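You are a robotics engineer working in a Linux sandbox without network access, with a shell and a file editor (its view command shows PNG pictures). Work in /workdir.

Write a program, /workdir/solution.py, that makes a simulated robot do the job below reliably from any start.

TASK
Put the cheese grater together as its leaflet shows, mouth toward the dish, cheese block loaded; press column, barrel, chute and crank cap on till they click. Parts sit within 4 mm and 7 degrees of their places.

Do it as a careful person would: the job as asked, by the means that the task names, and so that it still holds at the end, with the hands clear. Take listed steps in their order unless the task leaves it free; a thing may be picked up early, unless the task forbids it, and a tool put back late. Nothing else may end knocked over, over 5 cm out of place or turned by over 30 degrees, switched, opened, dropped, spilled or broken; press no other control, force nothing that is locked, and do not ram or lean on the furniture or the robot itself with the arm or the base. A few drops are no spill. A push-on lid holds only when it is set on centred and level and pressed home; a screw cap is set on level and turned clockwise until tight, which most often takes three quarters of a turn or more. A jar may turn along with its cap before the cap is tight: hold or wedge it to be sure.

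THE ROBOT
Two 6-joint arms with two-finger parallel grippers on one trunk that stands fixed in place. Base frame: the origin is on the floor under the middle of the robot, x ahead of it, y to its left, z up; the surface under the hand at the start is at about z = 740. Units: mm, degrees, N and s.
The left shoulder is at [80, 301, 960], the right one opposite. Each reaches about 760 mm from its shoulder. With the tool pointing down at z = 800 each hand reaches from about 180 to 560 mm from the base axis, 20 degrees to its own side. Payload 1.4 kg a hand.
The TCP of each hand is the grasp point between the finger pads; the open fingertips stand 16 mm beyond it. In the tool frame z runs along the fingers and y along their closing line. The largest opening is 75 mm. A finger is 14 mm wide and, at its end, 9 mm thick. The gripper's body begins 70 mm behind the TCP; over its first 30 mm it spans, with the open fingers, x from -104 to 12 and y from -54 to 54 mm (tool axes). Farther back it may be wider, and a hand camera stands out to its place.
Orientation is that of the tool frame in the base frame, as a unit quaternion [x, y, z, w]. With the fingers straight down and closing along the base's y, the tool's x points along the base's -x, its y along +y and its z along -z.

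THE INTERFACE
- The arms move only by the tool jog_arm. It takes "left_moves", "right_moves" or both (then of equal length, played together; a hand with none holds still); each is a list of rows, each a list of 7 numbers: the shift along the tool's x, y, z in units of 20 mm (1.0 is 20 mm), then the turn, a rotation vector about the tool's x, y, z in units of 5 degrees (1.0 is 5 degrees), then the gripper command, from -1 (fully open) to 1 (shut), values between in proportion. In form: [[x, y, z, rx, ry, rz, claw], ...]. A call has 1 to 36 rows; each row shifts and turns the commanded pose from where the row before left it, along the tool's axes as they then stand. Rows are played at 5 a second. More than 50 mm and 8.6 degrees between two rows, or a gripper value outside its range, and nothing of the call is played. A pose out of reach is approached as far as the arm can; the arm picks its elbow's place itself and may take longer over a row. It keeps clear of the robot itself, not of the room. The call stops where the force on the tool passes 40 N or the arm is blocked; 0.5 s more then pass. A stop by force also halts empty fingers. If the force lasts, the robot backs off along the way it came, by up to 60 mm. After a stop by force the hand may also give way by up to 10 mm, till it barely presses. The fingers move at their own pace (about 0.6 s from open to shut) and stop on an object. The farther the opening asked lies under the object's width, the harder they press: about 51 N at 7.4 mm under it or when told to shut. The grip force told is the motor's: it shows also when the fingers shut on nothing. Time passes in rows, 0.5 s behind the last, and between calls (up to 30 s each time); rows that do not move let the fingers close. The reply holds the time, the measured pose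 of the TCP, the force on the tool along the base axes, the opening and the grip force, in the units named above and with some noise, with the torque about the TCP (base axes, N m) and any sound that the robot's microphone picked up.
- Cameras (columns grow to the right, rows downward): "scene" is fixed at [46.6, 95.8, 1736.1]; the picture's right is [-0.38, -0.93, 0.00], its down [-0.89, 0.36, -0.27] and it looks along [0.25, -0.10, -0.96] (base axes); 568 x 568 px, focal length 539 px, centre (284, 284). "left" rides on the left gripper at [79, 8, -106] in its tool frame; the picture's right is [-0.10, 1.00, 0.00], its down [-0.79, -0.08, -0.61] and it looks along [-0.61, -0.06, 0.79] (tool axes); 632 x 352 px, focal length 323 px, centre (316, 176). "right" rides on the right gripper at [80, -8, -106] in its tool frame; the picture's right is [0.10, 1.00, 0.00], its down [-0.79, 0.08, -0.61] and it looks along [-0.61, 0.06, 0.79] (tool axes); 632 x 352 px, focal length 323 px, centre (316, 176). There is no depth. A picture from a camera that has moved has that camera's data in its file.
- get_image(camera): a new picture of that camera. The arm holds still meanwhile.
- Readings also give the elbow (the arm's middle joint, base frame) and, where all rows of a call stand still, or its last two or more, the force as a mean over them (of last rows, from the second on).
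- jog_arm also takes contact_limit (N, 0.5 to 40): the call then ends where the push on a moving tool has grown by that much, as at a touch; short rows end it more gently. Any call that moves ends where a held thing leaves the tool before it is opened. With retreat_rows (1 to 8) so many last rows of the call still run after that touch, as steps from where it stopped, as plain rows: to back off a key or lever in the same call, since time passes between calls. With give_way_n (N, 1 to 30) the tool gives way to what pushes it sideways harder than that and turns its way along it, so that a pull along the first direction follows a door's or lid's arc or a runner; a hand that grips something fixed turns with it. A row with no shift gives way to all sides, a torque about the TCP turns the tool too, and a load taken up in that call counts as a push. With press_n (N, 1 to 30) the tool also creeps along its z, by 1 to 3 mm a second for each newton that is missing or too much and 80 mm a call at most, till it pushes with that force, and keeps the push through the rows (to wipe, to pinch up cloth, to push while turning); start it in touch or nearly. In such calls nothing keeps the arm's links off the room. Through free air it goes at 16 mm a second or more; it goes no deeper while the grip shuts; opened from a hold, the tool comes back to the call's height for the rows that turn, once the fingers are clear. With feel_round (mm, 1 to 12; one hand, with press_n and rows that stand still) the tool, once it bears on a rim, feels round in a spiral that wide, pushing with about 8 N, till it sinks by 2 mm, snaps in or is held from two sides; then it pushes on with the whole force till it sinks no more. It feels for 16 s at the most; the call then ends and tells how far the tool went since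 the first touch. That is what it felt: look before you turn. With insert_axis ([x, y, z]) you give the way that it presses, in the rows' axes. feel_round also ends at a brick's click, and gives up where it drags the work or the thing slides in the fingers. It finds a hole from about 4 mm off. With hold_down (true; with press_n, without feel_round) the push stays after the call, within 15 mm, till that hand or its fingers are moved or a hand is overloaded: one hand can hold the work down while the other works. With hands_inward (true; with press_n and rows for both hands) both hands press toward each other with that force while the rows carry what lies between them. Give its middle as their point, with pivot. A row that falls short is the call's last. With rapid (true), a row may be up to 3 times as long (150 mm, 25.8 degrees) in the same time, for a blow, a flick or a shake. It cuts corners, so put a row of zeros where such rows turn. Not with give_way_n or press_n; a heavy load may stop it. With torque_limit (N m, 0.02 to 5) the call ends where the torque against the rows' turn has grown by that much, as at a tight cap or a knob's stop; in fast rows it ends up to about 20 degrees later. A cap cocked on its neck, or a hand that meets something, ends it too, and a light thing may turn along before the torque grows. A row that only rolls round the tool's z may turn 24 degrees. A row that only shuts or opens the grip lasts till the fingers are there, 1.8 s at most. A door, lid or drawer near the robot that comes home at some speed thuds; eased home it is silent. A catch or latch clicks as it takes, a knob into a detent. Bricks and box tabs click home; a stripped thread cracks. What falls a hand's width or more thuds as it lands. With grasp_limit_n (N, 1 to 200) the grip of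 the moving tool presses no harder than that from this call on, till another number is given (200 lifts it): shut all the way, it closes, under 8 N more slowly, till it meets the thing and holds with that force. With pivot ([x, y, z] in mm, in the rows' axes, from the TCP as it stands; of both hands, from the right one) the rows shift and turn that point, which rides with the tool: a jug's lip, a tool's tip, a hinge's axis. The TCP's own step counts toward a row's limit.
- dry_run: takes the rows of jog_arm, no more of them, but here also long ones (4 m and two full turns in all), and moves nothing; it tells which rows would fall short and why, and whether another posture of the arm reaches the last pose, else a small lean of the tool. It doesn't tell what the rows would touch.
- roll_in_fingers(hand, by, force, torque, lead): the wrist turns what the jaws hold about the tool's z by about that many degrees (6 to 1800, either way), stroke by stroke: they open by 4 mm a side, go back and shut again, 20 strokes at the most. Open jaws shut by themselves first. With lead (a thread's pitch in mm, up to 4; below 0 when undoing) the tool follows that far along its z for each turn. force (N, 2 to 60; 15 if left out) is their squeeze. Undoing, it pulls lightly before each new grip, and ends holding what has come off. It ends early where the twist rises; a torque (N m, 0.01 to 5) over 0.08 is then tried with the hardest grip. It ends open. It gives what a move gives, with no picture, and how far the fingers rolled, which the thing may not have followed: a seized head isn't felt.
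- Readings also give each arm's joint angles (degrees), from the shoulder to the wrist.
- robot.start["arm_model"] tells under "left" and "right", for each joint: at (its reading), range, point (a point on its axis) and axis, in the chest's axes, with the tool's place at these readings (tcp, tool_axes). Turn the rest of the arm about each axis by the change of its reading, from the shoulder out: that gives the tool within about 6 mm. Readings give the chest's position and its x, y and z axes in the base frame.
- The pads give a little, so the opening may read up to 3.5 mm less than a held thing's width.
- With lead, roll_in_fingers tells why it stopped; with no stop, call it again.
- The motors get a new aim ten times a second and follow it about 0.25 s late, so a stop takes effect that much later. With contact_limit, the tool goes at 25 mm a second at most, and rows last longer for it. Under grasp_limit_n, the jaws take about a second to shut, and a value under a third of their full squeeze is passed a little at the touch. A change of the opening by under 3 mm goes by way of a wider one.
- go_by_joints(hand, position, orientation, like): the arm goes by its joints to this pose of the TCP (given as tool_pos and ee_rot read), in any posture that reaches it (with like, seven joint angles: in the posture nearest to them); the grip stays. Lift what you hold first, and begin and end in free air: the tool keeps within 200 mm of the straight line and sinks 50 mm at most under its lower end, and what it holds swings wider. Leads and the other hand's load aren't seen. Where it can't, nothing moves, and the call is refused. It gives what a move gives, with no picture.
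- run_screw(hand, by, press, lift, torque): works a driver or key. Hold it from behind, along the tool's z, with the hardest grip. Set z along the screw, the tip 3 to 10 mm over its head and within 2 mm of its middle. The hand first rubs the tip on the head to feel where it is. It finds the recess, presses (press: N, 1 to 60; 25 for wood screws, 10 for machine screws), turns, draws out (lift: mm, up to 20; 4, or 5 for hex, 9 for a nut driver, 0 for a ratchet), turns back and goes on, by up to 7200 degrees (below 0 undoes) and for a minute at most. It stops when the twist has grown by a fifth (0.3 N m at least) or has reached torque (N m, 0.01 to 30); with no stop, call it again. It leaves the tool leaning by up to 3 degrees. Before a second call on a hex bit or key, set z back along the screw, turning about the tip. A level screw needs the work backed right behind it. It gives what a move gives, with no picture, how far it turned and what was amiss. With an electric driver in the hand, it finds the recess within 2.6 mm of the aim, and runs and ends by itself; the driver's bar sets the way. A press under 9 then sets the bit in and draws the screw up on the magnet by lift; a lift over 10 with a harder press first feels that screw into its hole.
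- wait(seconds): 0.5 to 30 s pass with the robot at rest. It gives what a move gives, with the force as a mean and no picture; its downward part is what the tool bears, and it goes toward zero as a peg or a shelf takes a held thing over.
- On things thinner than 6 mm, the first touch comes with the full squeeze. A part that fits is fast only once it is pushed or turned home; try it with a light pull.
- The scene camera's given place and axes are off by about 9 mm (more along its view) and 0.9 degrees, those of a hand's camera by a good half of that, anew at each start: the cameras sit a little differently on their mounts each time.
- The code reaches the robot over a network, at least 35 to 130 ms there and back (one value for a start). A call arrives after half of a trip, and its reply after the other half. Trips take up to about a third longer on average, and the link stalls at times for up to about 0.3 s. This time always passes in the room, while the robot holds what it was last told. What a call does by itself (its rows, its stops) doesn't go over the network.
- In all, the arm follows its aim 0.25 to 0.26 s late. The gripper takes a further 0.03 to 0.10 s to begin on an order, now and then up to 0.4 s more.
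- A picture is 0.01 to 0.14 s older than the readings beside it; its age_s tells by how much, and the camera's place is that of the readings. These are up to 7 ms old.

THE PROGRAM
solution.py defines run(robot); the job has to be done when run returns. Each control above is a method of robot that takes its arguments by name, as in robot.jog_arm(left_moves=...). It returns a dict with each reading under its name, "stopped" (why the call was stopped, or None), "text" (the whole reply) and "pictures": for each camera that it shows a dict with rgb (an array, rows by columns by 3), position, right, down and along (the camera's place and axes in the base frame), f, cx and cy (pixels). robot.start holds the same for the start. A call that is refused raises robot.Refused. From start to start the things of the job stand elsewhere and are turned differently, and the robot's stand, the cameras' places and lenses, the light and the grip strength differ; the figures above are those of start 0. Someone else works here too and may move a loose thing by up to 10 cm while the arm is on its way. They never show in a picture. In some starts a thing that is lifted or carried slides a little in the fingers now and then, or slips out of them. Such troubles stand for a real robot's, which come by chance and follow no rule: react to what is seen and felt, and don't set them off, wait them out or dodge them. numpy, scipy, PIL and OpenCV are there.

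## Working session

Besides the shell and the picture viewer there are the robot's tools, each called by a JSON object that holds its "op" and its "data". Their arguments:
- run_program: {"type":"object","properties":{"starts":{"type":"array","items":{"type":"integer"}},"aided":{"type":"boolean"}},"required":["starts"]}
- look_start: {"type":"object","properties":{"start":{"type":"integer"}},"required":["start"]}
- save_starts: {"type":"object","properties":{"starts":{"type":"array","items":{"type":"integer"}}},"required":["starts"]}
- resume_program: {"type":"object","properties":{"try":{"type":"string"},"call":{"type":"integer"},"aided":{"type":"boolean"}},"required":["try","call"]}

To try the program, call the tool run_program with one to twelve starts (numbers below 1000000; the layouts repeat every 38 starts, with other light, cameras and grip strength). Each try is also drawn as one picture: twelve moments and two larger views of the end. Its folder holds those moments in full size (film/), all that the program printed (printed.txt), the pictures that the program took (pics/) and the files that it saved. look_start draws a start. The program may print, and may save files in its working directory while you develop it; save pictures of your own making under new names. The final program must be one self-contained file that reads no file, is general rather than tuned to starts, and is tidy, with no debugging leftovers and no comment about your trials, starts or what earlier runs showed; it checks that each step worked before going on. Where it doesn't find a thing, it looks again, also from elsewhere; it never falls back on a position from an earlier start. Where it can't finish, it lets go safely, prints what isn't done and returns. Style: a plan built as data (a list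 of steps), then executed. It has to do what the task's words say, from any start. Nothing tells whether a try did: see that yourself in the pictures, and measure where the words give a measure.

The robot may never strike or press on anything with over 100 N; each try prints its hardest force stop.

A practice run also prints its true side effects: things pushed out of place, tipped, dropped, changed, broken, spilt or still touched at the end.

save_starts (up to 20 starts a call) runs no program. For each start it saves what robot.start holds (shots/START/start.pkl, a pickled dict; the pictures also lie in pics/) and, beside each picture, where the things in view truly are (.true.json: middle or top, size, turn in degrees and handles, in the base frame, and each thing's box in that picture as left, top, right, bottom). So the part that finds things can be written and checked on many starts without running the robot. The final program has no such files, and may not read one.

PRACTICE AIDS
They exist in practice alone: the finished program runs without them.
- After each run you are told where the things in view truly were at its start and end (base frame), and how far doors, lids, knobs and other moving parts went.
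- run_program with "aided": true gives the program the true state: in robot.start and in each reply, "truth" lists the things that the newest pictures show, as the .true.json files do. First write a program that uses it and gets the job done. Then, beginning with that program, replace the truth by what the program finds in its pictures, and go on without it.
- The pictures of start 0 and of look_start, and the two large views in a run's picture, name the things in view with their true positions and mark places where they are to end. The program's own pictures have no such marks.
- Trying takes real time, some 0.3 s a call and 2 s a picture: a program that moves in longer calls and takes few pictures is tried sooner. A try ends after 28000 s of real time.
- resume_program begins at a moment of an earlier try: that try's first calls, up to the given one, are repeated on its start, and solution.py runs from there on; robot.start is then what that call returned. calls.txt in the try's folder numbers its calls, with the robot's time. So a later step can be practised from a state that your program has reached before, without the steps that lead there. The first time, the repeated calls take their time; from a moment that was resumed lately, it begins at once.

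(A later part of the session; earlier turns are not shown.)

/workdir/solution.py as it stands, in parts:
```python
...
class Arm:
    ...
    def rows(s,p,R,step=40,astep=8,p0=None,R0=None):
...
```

```bash
cd /workdir; cat > dev/kin.py <<'E'
import numpy as np, cv2, pickle, time
from scipy.spatial.transform import Rotation as Rot
np.set_printoptions(precision=2, suppress=True, linewidth=200)
def Rz(d):
    c,s=np.cos(np.radians(d)),np.sin(np.radians(d)); return np.array([[c,-s,0],[s,c,0],[0,0,1.]])
def Ry(d):
    c,s=np.cos(np.radians(d)),np.sin(np.radians(d)); return np.array([[c,0,s],[0,1.,0],[-s,0,c]])
def Rx(d):
    c,s=np.cos(np.radians(d)),np.sin(np.radians(d)); return np.array([[1.,0,0],[0,c,-s],[0,s,c]])
DOWN=np.diag([-1.,1,-1])
LO=np.array([-148,-88,2,-88,2,-118.]); HI=np.array([173,118,175,88,178,118.])
def fk(h,q,full=False):
    s=1 if h=='left' else -1
    R=Rz(-s*q[0]); b=np.array([60,300*s,960.]); p=b+R@[20,0,0]; pts=[p]
    R=R@Ry(q[1]); p=p+R@[0,0,264]; pts.append(p)
    R=R@Ry(q[2]); p=p+R@[-60,0,245]; pts.append(p)
    R=R@Ry(q[3]); p=p+R@[0,0,74]; pts.append(p)
    R=R@Rx(-s*(q[4]-90))@Rz(s*q[5]); p=p+R@[44,0,166.3]
    return (p,R,pts) if full else (p,R)
def ik(h,p,R):
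    s=1 if h=='left' else -1
    W=p-R@[44,0,166.3]-[60,300*s,960.]
    a=np.degrees(np.arctan2(W[1],W[0]))
    M=Rz(-a)@R
    b=np.degrees(np.arcsin(np.clip(-M[1,2],-1,1))); th=np.degrees(np.arctan2(M[0,2],M[2,2]))
    if th<-60: th+=360
    c=np.degrees(np.arctan2(M[1,0],M[1,1]))
    u=np.hypot(W[0],W[1])-20-74*np.sin(np.radians(th)); v=W[2]-74*np.cos(np.radians(th))
    l1,l2=264,np.hypot(60,245); d=np.hypot(u,v)
    ce=(d*d-l1*l1-l2*l2)/(2*l1*l2)
    if abs(ce)>1: return None
    e=np.degrees(np.arccos(ce))
    q2=np.degrees(np.arctan2(u,v)-np.arctan2(l2*np.sin(np.radians(e)),l1+l2*ce))
    q3=e+np.degrees(np.arctan2(60,245))
    return np.array([-s*a,q2,q3,th-q2-q3,90-s*b,s*c])
def margin(h,p,R):
    q=ik(h,np.array(p,float),R)
    return -99 if q is None else min((q-LO).min(),(HI-q).min())
E
cat > dev/t.py <<'E'
from kin import *
for s in [0,1,2,9,20]:
  d=pickle.load(open(f'../shots/{s}/start.pkl','rb'))
  for h in ['left','right']:
    q=np.array(d[h+'_joint angles'])[[0,1,3,4,5,6]]
    p,R=fk(h,q); R0=Rot.from_quat(d[h+'_ee_rot']).as_matrix()
    print(p-d[h+'_tool_pos'],np.degrees(Rot.from_matrix(R@R0.T).as_rotvec()), ik(h,np.array(d[h+'_tool_pos']),R0)-q)
for z in [760,800,850,900,950,1000,1050]:
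    print(z,[ (x,int(margin('left',[x,300,z],DOWN))) for x in range(100,760,50)])
for z in [760,800,850,900,950,1000,1050]:
    print(z,[ (x,int(margin('left',[x,300,z],Ry(-30)@DOWN))) for x in range(100,860,50)])
E
cd dev; python3 t.py
```

```text
[ 0.48 -6.95  0.11] [-0.08  0.03  8.77] [-0.04 -0.08  0.12 -0.12  0.01  8.81]
[ 6.98 23.72 -0.14] [ -0.47  -0.25 -32.62] [-0.04  0.1  -0.08  0.04 -0.07 32.67]
[-0.08 -0.7   0.23] [-0.05  0.06  0.57] [-0.02 -0.04  0.09 -0.11  0.04  0.6 ]
[ 44.32 -43.55   0.2 ] [-0.74 -0.47 90.02] [ -0.02  -0.04   0.07  -0.1   -0.02 -90.  ]
[21.29 37.7  -0.23] [  0.16  -0.5  -59.24] [ -0.05   0.03  -0.03  -0.09  -0.04 -59.19]
[ 10.18 -27.67  -0.21] [-0.15 -0.23 39.44] [  0.01  -0.08   0.09  -0.09   0.09 -39.45]
[19.98 36.25 -0.11] [  0.06  -0.53 -55.83] [  0.06   0.01   0.03   0.04   0.05 -55.89]
[ 29.12 -41.21  -0.15] [-0.58 -0.27 69.72] [  0.01   0.03  -0.1    0.06  -0.02 -69.74]
[ 3.87 17.31 -0.24] [ -0.01  -0.17 -23.24] [  0.06  -0.05   0.03  -0.     0.1  -23.3 ]
[15.33 33.22 -0.74] [ -0.59  -0.27 -48.63] [-0.07 -0.02 -0.06  0.06 -0.   48.71]
760 [(100, -2), (150, 8), (200, 19), (250, 31), (300, 43), (350, 56), (400, 51), (450, 43), (500, 32), (550, 10), (600, -99), (650, -99), (700, -99), (750, -99)]
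800 [(100, 4), (150, 12), (200, 22), (250, 33), (300, 45), (350, 50), (400, 44), (450, 36), (500, 26), (550, -99), (600, -99), (650, -99), (700, -99), (750, -99)]
850 [(100, 13), (150, 20), (200, 29), (250, 39), (300, 42), (350, 39), (400, 34), (450, 27), (500, 17), (550, -99), (600, -99), (650, -99), (700, -99), (750, -99)]
900 [(100, 12), (150, 22), (200, 28), (250, 30), (300, 30), (350, 28), (400, 24), (450, 17), (500, 6), (550, -99), (600, -99), (650, -99), (700, -99), (750, -99)]
950 [(100, 2), (150, 10), (200, 16), (250, 18), (300, 19), (350, 17), (400, 13), (450, 6), (500, -99), (550, -99), (600, -99), (650, -99), (700, -99), (750, -99)]
1000 [(100, -7), (150, 0), (200, 4), (250, 7), (300, 7), (350, 6), (400, 1), (450, -7), (500, -99), (550, -99), (600, -99), (650, -99), (700, -99), (750, -99)]
1050 [(100, -16), (150, -10), (200, -6), (250, -3), (300, -3), (350, -5), (400, -12), (450, -99), (500, -99), (550, -99), (600, -99), (650, -99), (700, -99), (750, -99)]
760 [(100, -62), (150, -12), (200, -8), (250, 1), (300, 12), (350, 24), (400, 36), (450, 49), (500, 63), (550, 72), (600, 62), (650, 49), (700, -99), (750, -99), (800, -99), (850, -99)]
800 [(100, -62), (150, -3), (200, -1), (250, 6), (300, 16), (350, 26), (400, 38), (450, 51), (500, 65), (550, 72), (600, 64), (650, 46), (700, -99), (750, -99), (800, -99), (850, -99)]
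850 [(100, -62), (150, 8), (200, 9), (250, 14), (300, 22), (350, 32), (400, 43), (450, 55), (500, 69), (550, 63), (600, 55), (650, 38), (700, -99), (750, -99), (800, -99), (850, -99)]
900 [(100, -62), (150, 16), (200, 20), (250, 24), (300, 31), (350, 40), (400, 50), (450, 61), (500, 59), (550, 53), (600, 45), (650, -99), (700, -99), (750, -99), (800, -99), (850, -99)]
950 [(100, -62), (150, 16), (200, 28), (250, 35), (300, 41), (350, 49), (400, 51), (450, 51), (500, 48), (550, 43), (600, 33), (650, -99), (700, -99), (750, -99), (800, -99), (850, -99)]
1000 [(100, -62), (150, 9), (200, 19), (250, 28), (300, 34), (350, 38), (400, 40), (450, 39), (500, 37), (550, 31), (600, 14), (650, -99), (700, -99), (750, -99), (800, -99), (850, -99)]
1050 [(100, -62), (150, 2), (200, 11), (250, 18), (300, 24), (350, 27), (400, 28), (450, 28), (500, 24), (550, 15), (600, -99), (650, -99), (700, -99), (750, -99), (800, -99), (850, -99)]
```

```bash
cd /workdir; sed -i 's/@Rz(s\*q\[5\])/@Rz(-s*q[5])/; s/90-s\*b,s\*c\])/90-s*b,-s*c])/' dev/kin.py; cd dev; python3 t.py | head -4; cat > arm0.py <<'E'
CAM={'left':(np.array([79,8,-106.]),np.array([[-0.10,1,0],[-0.79,-0.08,-0.61],[-0.61,-0.06,0.79]]).T),
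     'right':(np.array([80,-8,-106.]),np.array([[0.10,1,0],[-0.79,0.08,-0.61],[-0.61,0.06,0.79]]).T)}
class Arm:
    def __init__(s,robot,h):
        s.r=robot; s.h=h; s.last=robot.start; s.g=-1
    def read(s):
        return np.array(s.last[s.h+'_tool_pos']),Rot.from_quat(s.last[s.h+'_ee_rot']).as_matrix()
    def q(s): return np.array(s.last[s.h+'_joint angles'])[[0,1,3,4,5,6]]
    def path(s,poses):
        p0,R0=s.read(); out=[]
        for p,R in poses:
            out.append([*(R0.T@(p-p0)/20),*(np.degrees(Rot.from_matrix(R0.T@R).as_rotvec())/5),s.g]); p0,R0=p,R
        return [[float(x) for x in r] for r in out]
    def line(s,p,R,step=40,astep=8):
        p0,R0=s.read(); rv=Rot.from_matrix(R0.T@R).as_rotvec()
        n=int(max(1,np.ceil(np.linalg.norm(p-p0)/step),np.ceil(np.degrees(np.linalg.norm(rv))/astep)))
        return [(p0+(p-p0)*i/n,R0@Rot.from_rotvec(rv*i/n).as_matrix()) for i in range(1,n+1)]
    def jline(s,p,R):
        q0=ik(s.h,*s.read()); q1=ik(s.h,p,R)
        for n in range(1,200):
            P=[fk(s.h,q0+(q1-q0)*i/n) for i in range(n+1)]
            if all(np.linalg.norm(a[0]-b[0])<45 and np.degrees(Rot.from_matrix(a[1].T@b[1]).magnitude())<8 for a,b in zip(P,P[1:])): return P[1:]
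    def play(s,rows,**kw):
        for i in range(0,len(rows),36):
            s.last=s.r.jog_arm(**{s.h+'_moves':rows[i:i+36]},**kw)
            if s.last['stopped']: break
        return s.last
    def go(s,p,R=None,step=40,astep=8,joint=False,show=True,**kw):
        p=np.array(p,float); R=s.read()[1] if R is None else R
        s.play(s.path(s.jline(p,R) if joint else s.line(p,R,step,astep)),**kw)
        if show: s.show(p,R)
        return s.last
    def show(s,p,R):
        mp,mR=s.read()
        print(s.h,'t',s.last['time_s'],'cmd',p,'err',mp-p,'rot',np.degrees(Rot.from_matrix(mR@R.T).as_rotvec()),'F',s.last[s.h+'_contact_force'],'q',s.q(),'gap',s.last[s.h+'_finger_gap'],s.last['stopped'])
def view_pose(h,X,R,dist,v=90):
    c,C=CAM[h]; ray=C@np.array([0,(v-176)/323,1.]); ray/=np.linalg.norm(ray)
    return np.array(X,float)-R@(c+ray*dist)
E
cd ..; cat dev/kin.py dev/arm0.py > solution.py; cat >> solution.py <<'E'
def run(robot):
    A={h:Arm(robot,h) for h in ['left','right']}
    log=[]
    def pic(h,tag):
        r=robot.get_image(camera=h); log.append(dict(tag=tag,h=h,pic=r['pictures'][h],truth=r['truth'],read={k:v for k,v in A[h].last.items() if k not in('pictures','truth')})); 
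        for t in r['truth']: T[t['name']]=t
    T={t['name']:t for t in robot.start['truth']}
    L=A['left']
    for y in [270,190,110,30]:
        for z in [800,880,950]:
            R=Rz(-(300-y)/7)@Ry(-35)@DOWN
            X=np.array([665+(z-760)*0.45,y,z])
            p=view_pose('left',X,R,200,v=140)
            if margin('left',p,R)>3 and p[2]>850:
                L.go(p,R,joint=True); pic('left','leaflet')
    L.go([350,300,960],DOWN,joint=True)
    for n,t in list(T.items()):
        if not any(k in n for k in ['grater','cheese','crank cap','chute']) or 'leaflet' in n: continue
        for h in ['left','right']:
            a=A[h]; did=0
            for tilt,yaw in [(-20,0),(0,-60),(0,60),(15,0),(35,0),(50,-35),(50,35),(60,0)]:
                X=np.array(T[n]['centre']); az=np.degrees(np.arctan2(X[1]-(300 if h=='left' else -300),X[0]-60))
                R=Rz(az+yaw)@Ry(-tilt)@DOWN
                for dist in range(150,300,10):
                    p=view_pose(h,X,R,dist,v=90)
                    if p[2]>max(t['foot_top_z'][1]+28,830) and (p+R@CAM[h][0])[2]>860: break
                if margin(h,p,R)<4 or dist>240 or p[1]>380: continue
                if h=='right' and X[1]>120 or h=='left' and X[1]<-100: continue
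                cur,_=a.read()
                if cur[2]<900:
                    up=cur+[0,0,900-cur[2]]
                    if margin(h,up,a.read()[1])>1: a.go(up,show=False)
                up=p+[0,0,max(0,900-p[2])]
                if margin(h,up,R)<2: continue
                a.go(up,R,joint=True,show=False); a.go(p,R); pic(h,n); did=1
            if did:
                cur,_=a.read(); up=cur+[0,0,max(0,920-cur[2])]
                if margin(h,up,a.read()[1])>1: a.go(up,show=False)
                a.go([300,320 if h=='left' else -350,970],DOWN,joint=True,show=False)
    pickle.dump(log,open('log.pkl','wb'))
E
```

```text
[ 0.03 -0.21  0.15] [-0.02  0.08 -0.03] [-0.04 -0.08  0.12 -0.12  0.01 -0.01]
[-0.2   0.09  0.11] [-0.09 -0.04 -0.02] [-0.04  0.1  -0.08  0.04 -0.07 -0.07]
[-0.08 -0.24  0.24] [-0.04  0.06 -0.03] [-0.02 -0.04  0.09 -0.11  0.04  0.  ]
[-0.13 -0.01  0.09] [-0.06  0.04  0.03] [-0.02 -0.04  0.07 -0.1  -0.02  0.  ]
```

{"op": "run_program", "data": {"starts": [0], "aided": true}}

```text
start 0: the program ran to its end; ended at 266 s after 225 calls; force stops 0; side effects: none; picture: runs/005_start0/film.png
truly, at the start (base frame, mm): grater foot middle [272.0, 101.0, 758.0], turned -90.0 degrees; cheese dish middle [391.0, 176.0, 757.0], turned 102.0 degrees; grater drum middle [517.0, 74.0, 788.0], turned -111.0 degrees; grater crank middle [414.0, -1.0, 759.0], turned 148.0 degrees; cheese block middle [311.0, -155.0, 758.0], turned 77.0 degrees; cheese pusher middle [517.0, -130.0, 771.0], turned 15.0 degrees; grater column middle [254.0, 239.0, 774.0], turned 165.0 degrees; grater barrel middle [518.0, 299.0, 783.0], turned -96.0 degrees; crank cap middle [410.0, 351.0, 747.0], turned 65.0 degrees; feed chute middle [293.0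, -88.0, 761.0], turned 164.0 degrees; cast iron pot middle [335.0, -485.0, 778.0], turned -90.0 degrees; mill hopper middle [365.0, -280.0, 770.0], turned 0.0 degrees; cross bar middle [530.0, -460.0, 751.0], turned -180.0 degrees; sieve disc middle [300.0, -665.0, 751.0], turned 90.0 degrees; mill paddle middle [435.0, -670.0, 786.0], turned 120.0 degrees; mill crank middle [535.0, -641.0, 760.0], turned -90.0 degrees
truly, at the end (base frame, mm): grater foot middle [272.0, 101.0, 758.0], turned -90.0 degrees; cheese dish middle [391.0, 176.0, 757.0], turned 102.0 degrees; grater drum middle [517.0, 74.0, 788.0], turned -111.0 degrees; grater crank middle [414.0, -1.0, 759.0], turned 148.0 degrees; cheese block middle [311.0, -155.0, 758.0], turned 77.0 degrees; cheese pusher middle [517.0, -130.0, 771.0], turned 15.0 degrees; grater column middle [254.0, 239.0, 774.0], turned 165.0 degrees; grater barrel middle [518.0, 299.0, 783.0], turned -96.0 degrees; feed chute middle [293.0, -88.0, 761.0], turned 164.0 degrees; mill hopper middle [365.0, -280.0, 770.0], turned 0.0 degrees; cast iron pot middle [335.0, -485.0, 778.0], turned -90.0 degrees; cross bar middle [530.0, -460.0, 751.0], turned -180.0 degrees; sieve disc middle [300.0, -665.0, 751.0], turned 90.0 degrees; mill paddle middle [435.0, -670.0, 786.0], turned 120.0 degrees; mill crank middle [535.0, -641.0, 760.0], turned -90.0 degrees; bean mill leaflet middle [704.0, -485.0, 873.0], turned -90.0 degrees
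9  0.2   3.11] rot [ 0.18  1.22 -1.21] F [-1.2, 0.6, 2.6] q [  4.9  53.4  53.3  74.5  90.  -56.3] gap 75.1 None
left t 193.9 cmd [519.28 300.18 861.29] err [-4.18 -1.38  4.21] rot [0.1  0.98 1.21] F [4.1, 0.1, 0.3] q [-4.4 52.7 54.4 73.9 90.1 56.7] gap 75.1 None
left t 198.0 cmd [499.34 298.53 859.06] err [-0.54  0.97  4.24] rot [ 0.25 -0.17 -0.88] F [1.1, -1.2, 0.4] q [ 0.2 35.9 83.2 45.6 90.  -0.9] gap 75.1 None
left t 201.2 cmd [457.55 299.37 858.75] err [-4.05  0.43  1.65] rot [ 0.17  0.45 -0.42] F [-0.3, 0.7, 2.0] q [  0.   13.1 122.6   9.8  89.8  -0.5] gap 75.1 None
left t 206.9 cmd [408.53 352.64 834.51] err [-2.03 -1.64  2.79] rot [-0.22  0.87 -1.16] F [-0.2, 0.0, 1.9] q [ -2.5  29.8 100.3  50.9  89.9 -55.4] gap 75.1 None
left t 212.9 cmd [409.31 348.9  834.51] err [-21.81  -6.7    8.99] rot [-1.92  5.07  4.94] F [2.3, -14.4, 9.9] q [-14.3  28.7 101.4  55.3  89.2  58.9] gap 74.1 None
left t 217.4 cmd [385.5  347.29 830.95] err [-6.1   5.61  2.55] rot [ 1.53  1.42 -2.18] F [-0.1, 0.0, 0.0] q [ -8.4  16.8 119.4  29.9  91.1  -2.6] gap 75.0 None
left t 220.6 cmd [333.31 340.82 833.41] err [-2.01 -1.62 -2.11] rot [-0.17  1.17 -0.02] F [1.1, 0.7, 1.0] q [ -8.2  -7.1 152.2   1.1  90.1   0.1] gap 75.0 None
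left t 228.4 cmd [289.54 -92.41 830.08] err [-4.84  2.51  1.12] rot [ 0.88  1.45 -0.57] F [-0.2, 0.4, 1.1] q [ 64.3  53.3  61.   67.1  89.2 -55.3] gap 75.0 None
left t 234.6 cmd [298.55 -88.79 830.08] err [-1.35  2.49  4.12] rot [ 0.57 -0.11  1.31] F [0.5, -0.8, 0.7] q [54.  52.7 61.5 66.3 90.4 56.3] gap 75.0 None
left t 238.9 cmd [282.96 -72.27 837.06] err [0.64 2.67 4.84] rot [ 0.42 -0.22 -0.84] F [-0.7, 0.5, 1.1] q [59.  36.3 87.7 41.2 90.1 -1. ] gap 75.0 None
left t 242.3 cmd [266.11 -43.5  831.42] err [-3.31  3.6   2.18] rot [ 0.96  0.63 -0.13] F [0.8, 0.1, 1.5] q [ 59.2  17.4 124.    4.7  89.9   0.1] gap 75.0 None
right t 249.3 cmd [299.49 -89.14 830.08] err [-4.79  1.54  0.22] rot [-0.24  1.43 -1.3 ] F [0.2, 0.7, 1.1] q [ 35.3  24.5 110.4  46.4  89.3  54.3] gap 75.0 None
right t 255.1 cmd [290.74 -81.81 830.08] err [-3.64 -5.99  5.22] rot [-1.36  1.24  0.94] F [0.1, -0.3, 1.4] q [ 49.6  23.5 110.7  47.7  90.  -53.7] gap 75.0 None
right t 259.4 cmd [279.57 -99.53 837.31] err [-4.27 -4.57  2.19] rot [-0.87  0.76 -0.41] F [0.3, 0.4, 0.3] q [ 42.4   9.8 126.8  29.6  90.2   0.5] gap 75.0 None
right t 262.7 cmd [ 255.06 -122.34  831.99] err [0.34 1.54 1.11] rot [ 0.08  0.02 -0.5 ] F [-0.1, 0.2, 1.3] q [ 42.7 -10.5 154.9   0.6  90.5   0.8] gap 75.0 None
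```

```bash
cd /workdir; cat > dev/sheet.py <<'E'
import pickle,sys,cv2,numpy as np
log=pickle.load(open(sys.argv[1],'rb'))
def proj(p,X):
    d=np.array(X)-p['position']; z=d@p['along']; return np.array([p['cx']+p['f']*(d@p['right'])/z,p['cy']+p['f']*(d@p['down'])/z])
tags={}
for i,e in enumerate(log): tags.setdefault(e['tag'],[]).append(i)
print(tags)
for tag,ids in tags.items():
    ims=[]
    for i in ids:
        e=log[i]; im=e['pic']['rgb'][:,:,::-1]
        if tag=='leaflet':
            im=im[::-1,::-1].copy()
        else:
            t=[t for t in e['truth'] if t['name']==tag]
            if not t: continue
            u=proj(e['pic'],t[0]['centre']); w=int(max(t[0]['size'])*1.25+25); w=min(w,160)
            im=cv2.getRectSubPix(np.ascontiguousarray(im),(2*w,2*w),(float(u[0]),float(u[1])))[::-1,::-1]
            im=cv2.resize(im,(440,440),interpolation=cv2.INTER_CUBIC)
        cv2.putText(im,str(i),(5,20),0,0.7,(0,255,0),2); ims.append(im)
    n=2 if tag=='leaflet' else 4
    while len(ims)%n: ims.append(ims[0]*0)
    cv2.imwrite(f"view/s_{tag.split()[-1]}.png",np.vstack([np.hstack(ims[i:i+n]) for i in range(0,len(ims),n)]))
E
python3 dev/sheet.py runs/005_start0/log.pkl
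```

```text
{'leaflet': [0], 'grater foot': [1, 2, 3, 4, 5, 6, 7, 8, 9], 'cheese dish': [10, 11, 12, 13], 'grater drum': [14, 15, 16], 'grater crank': [17, 18, 19, 20, 21, 22, 23, 24], 'cheese block': [25, 26, 27, 28, 29], 'cheese pusher': [30, 31], 'grater column': [32, 33, 34, 35, 36], 'grater barrel': [37, 38, 39, 40], 'crank cap': [41, 42, 43, 44], 'feed chute': [45, 46, 47, 48, 49, 50, 51, 52]}
```

View /workdir/view/s_leaflet.png

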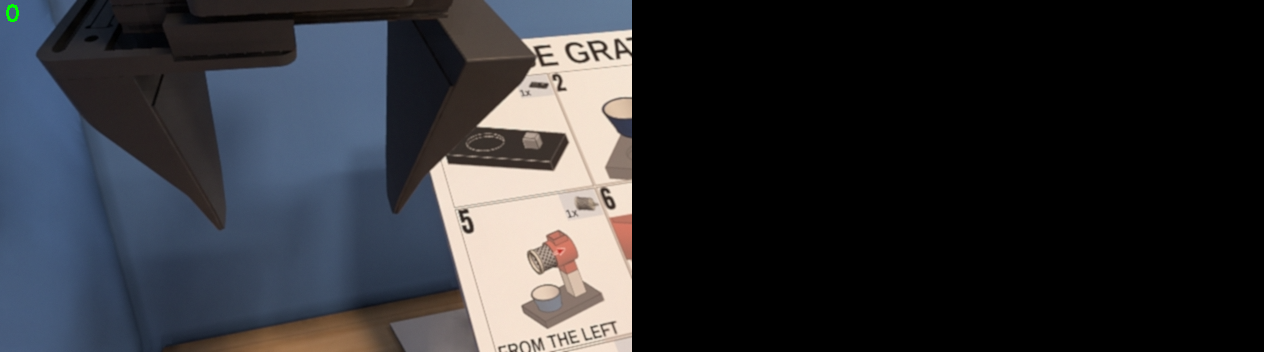

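View /workdir/view/s_foot.png

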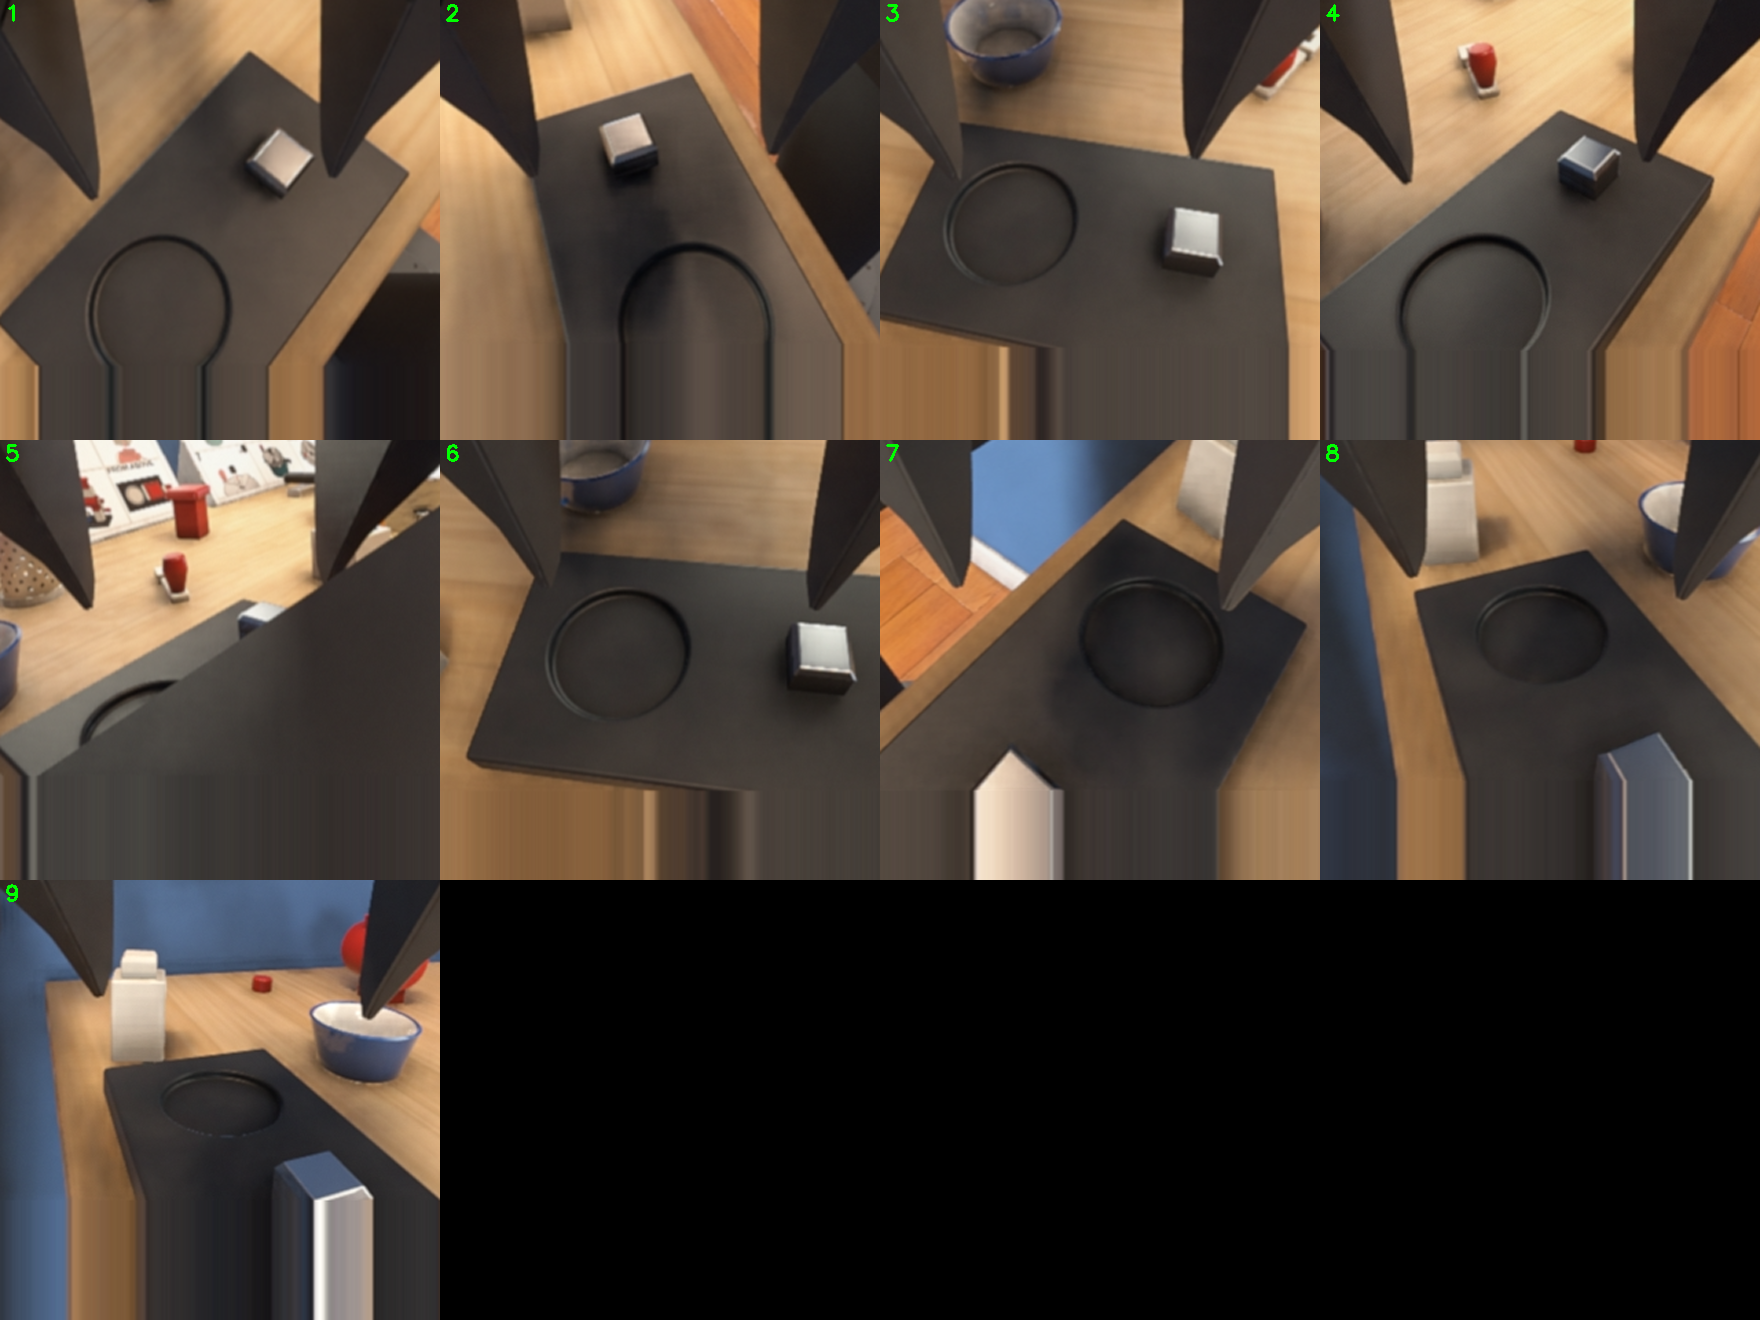

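```bash
cd /workdir; python3 -c "
import cv2,numpy as np
L=lambda n:cv2.imread(f'view/s_{n}.png')
cv2.imwrite('view/a.png',np.vstack([L('barrel'),L('drum'),L('column')[:440]]))
cv2.imwrite('view/b.png',np.vstack([L('dish'),L('cap'),L('chute')[440:]]))
cv2.imwrite('view/c.png',np.vstack([L('crank'),np.hstack([L('pusher')[:,:880],L('block')[:440,880:]])]))
"
```

```text
(no output)
```

View /workdir/view/a.png

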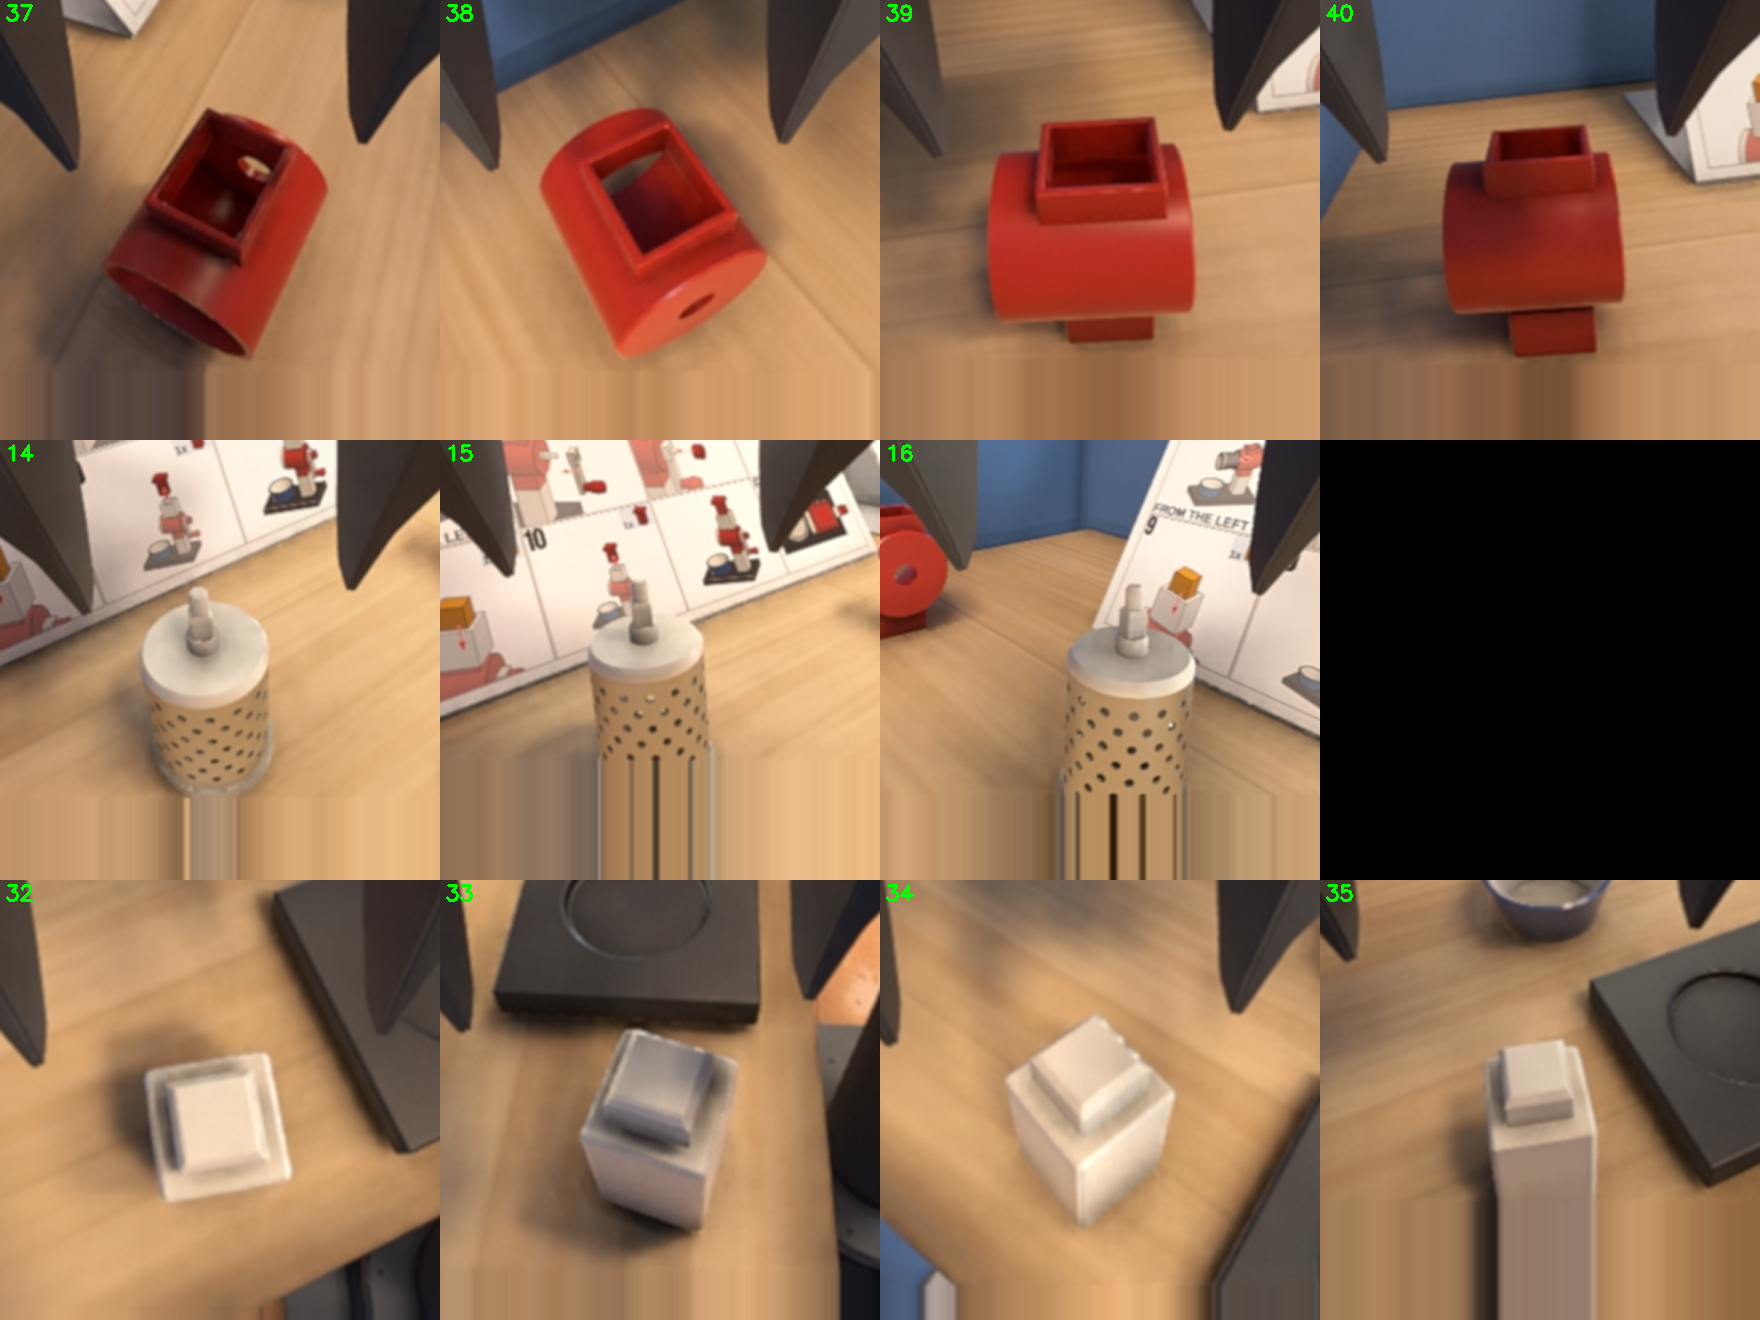

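View /workdir/view/b.png

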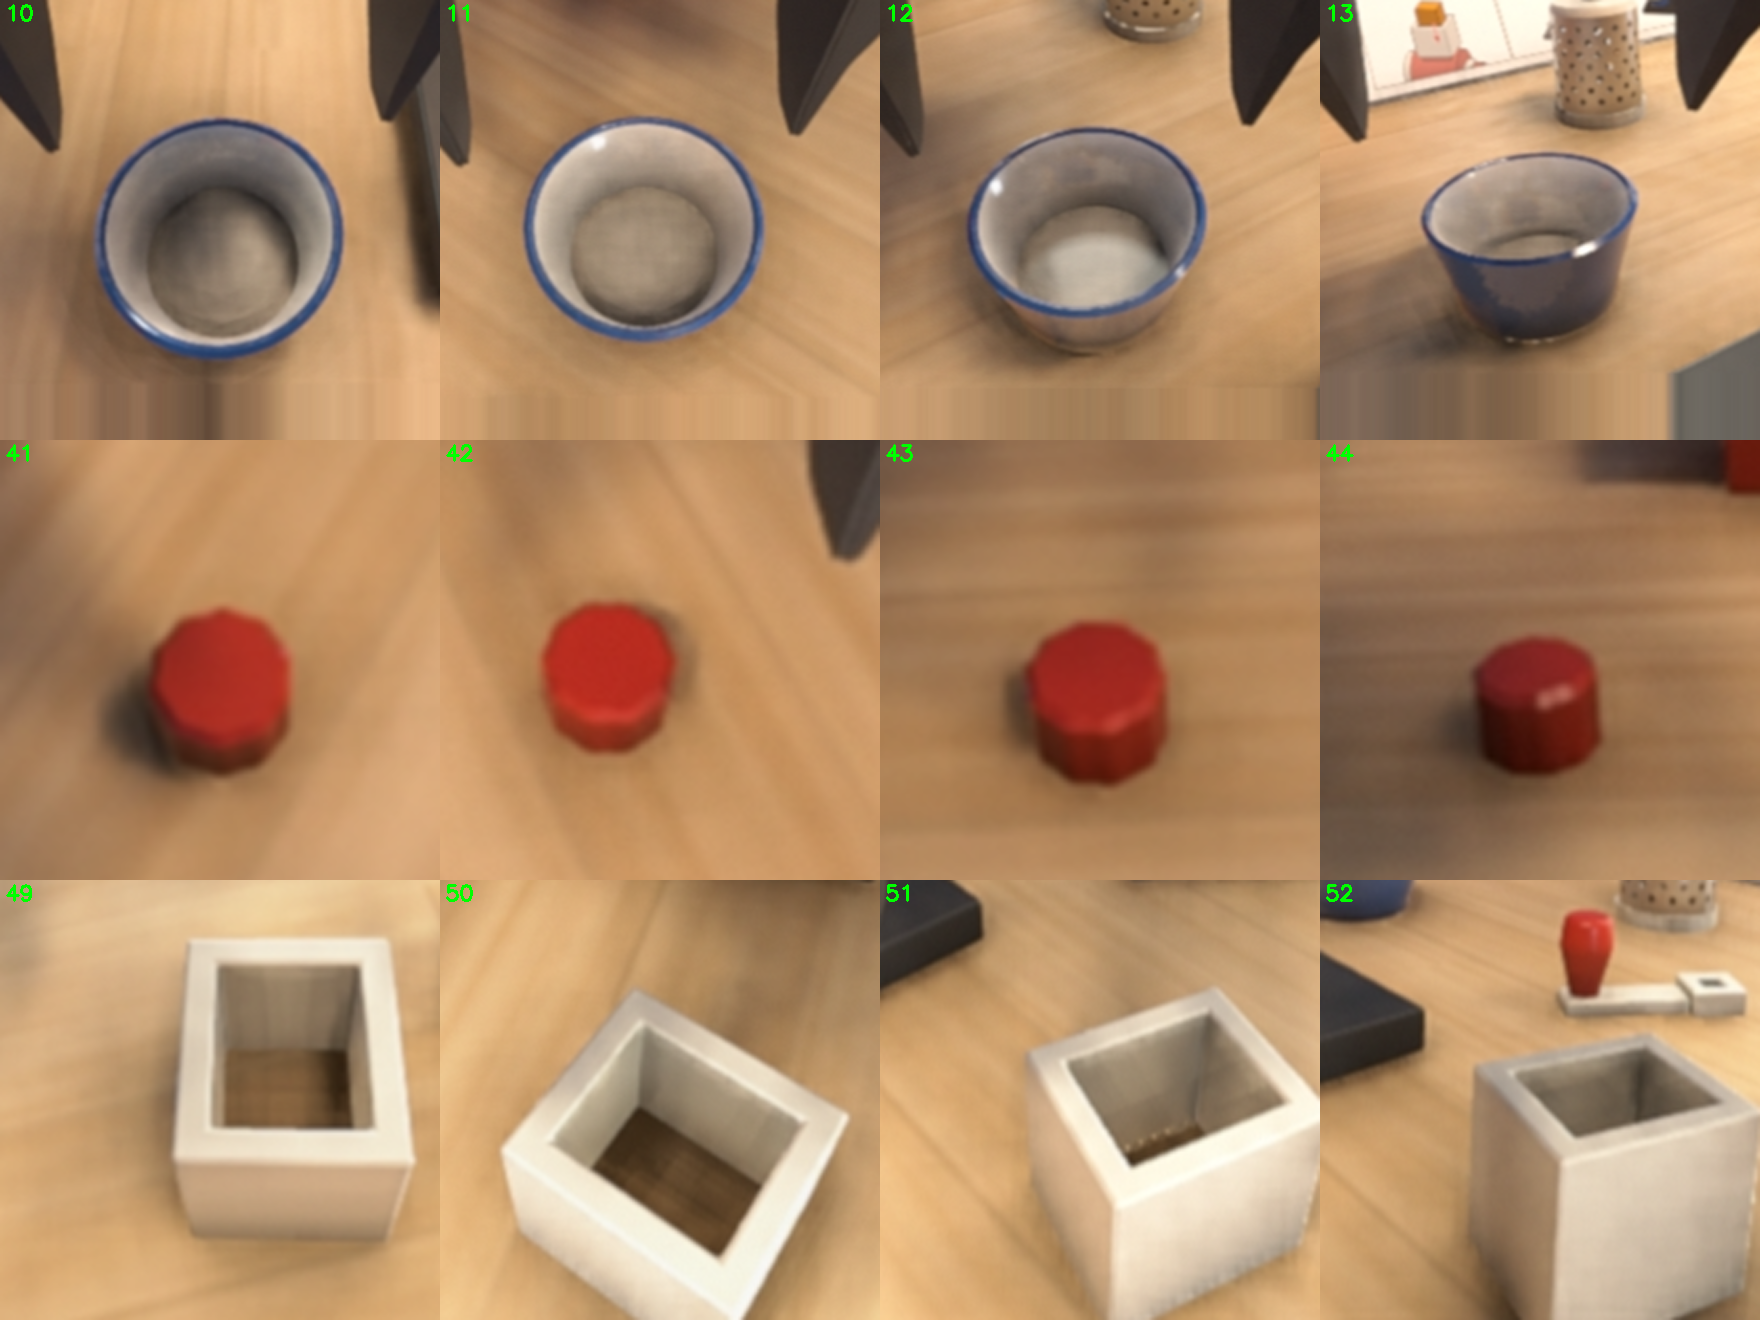

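View /workdir/view/c.png

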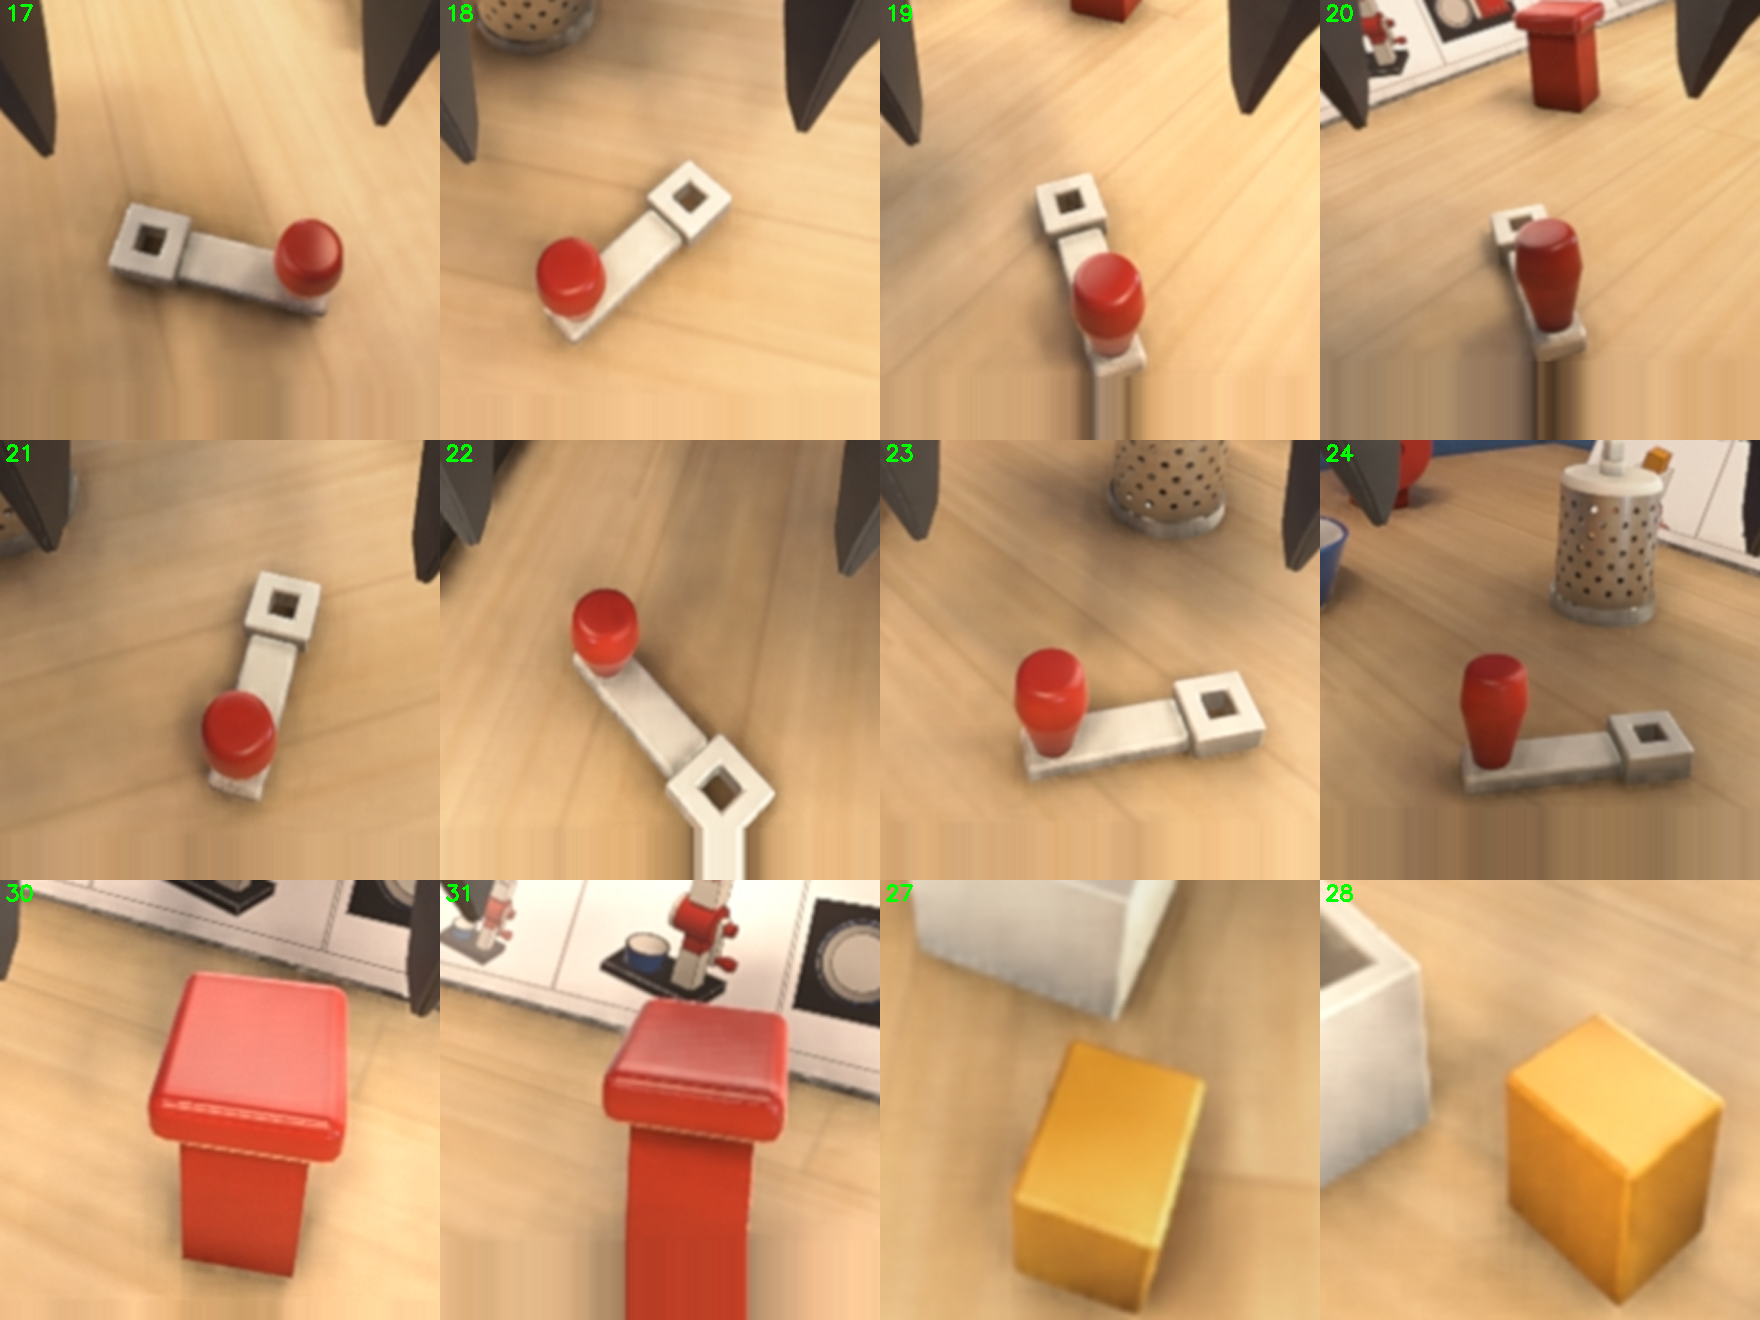

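```bash
cd /workdir; cat dev/kin.py dev/arm0.py > solution.py; cat >> solution.py <<'E'
def run(robot):
    L=Arm(robot,'left')
    def rep(tag):
        p,R=L.read(); print(tag,L.last['time_s'],p,ik('left',p,R),L.last['left_contact_force'])
    def z(n=1,**kw): L.last=robot.jog_arm(left_moves=[[0,0,0,0,0,0,-1]]*n,**kw)
    rep('start')
    L.go([380,150,900],DOWN); rep('there'); print('aim',ik('left',np.array([380,150,900.]),DOWN))
    for i in range(3): z(); rep('zero')
    L.last=robot.wait(seconds=3); rep('wait')
    print(robot.dry_run(left_moves=[[0,0,0,0,0,0,-1]]))
    print(robot.dry_run(left_moves=[[-30,0,0,0,0,0,-1]])['text'])
    for ax in range(3):
        for sg in (1,-1):
            for i in range(10):
                r=[0]*6+[-1]; r[ax]=sg*0.05
                L.last=robot.jog_arm(left_moves=[r]); rep(f'ax{ax} {sg}')
    for ax in (3,4,5):
        for sg in (1,-1):
            for i in range(6):
                r=[0]*6+[-1]; r[ax]=sg*0.1
                L.last=robot.jog_arm(left_moves=[r]); rep(f'ax{ax} {sg}')
    for k in range(3):
        for sg in (1,-1):
            L.last=robot.jog_arm(left_moves=[[0,0,sg*0.5,0,0,0,-1]]*4); rep(f'z40 {sg}')
    print(L.last['text'])
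E
```

```text
(no output)
```

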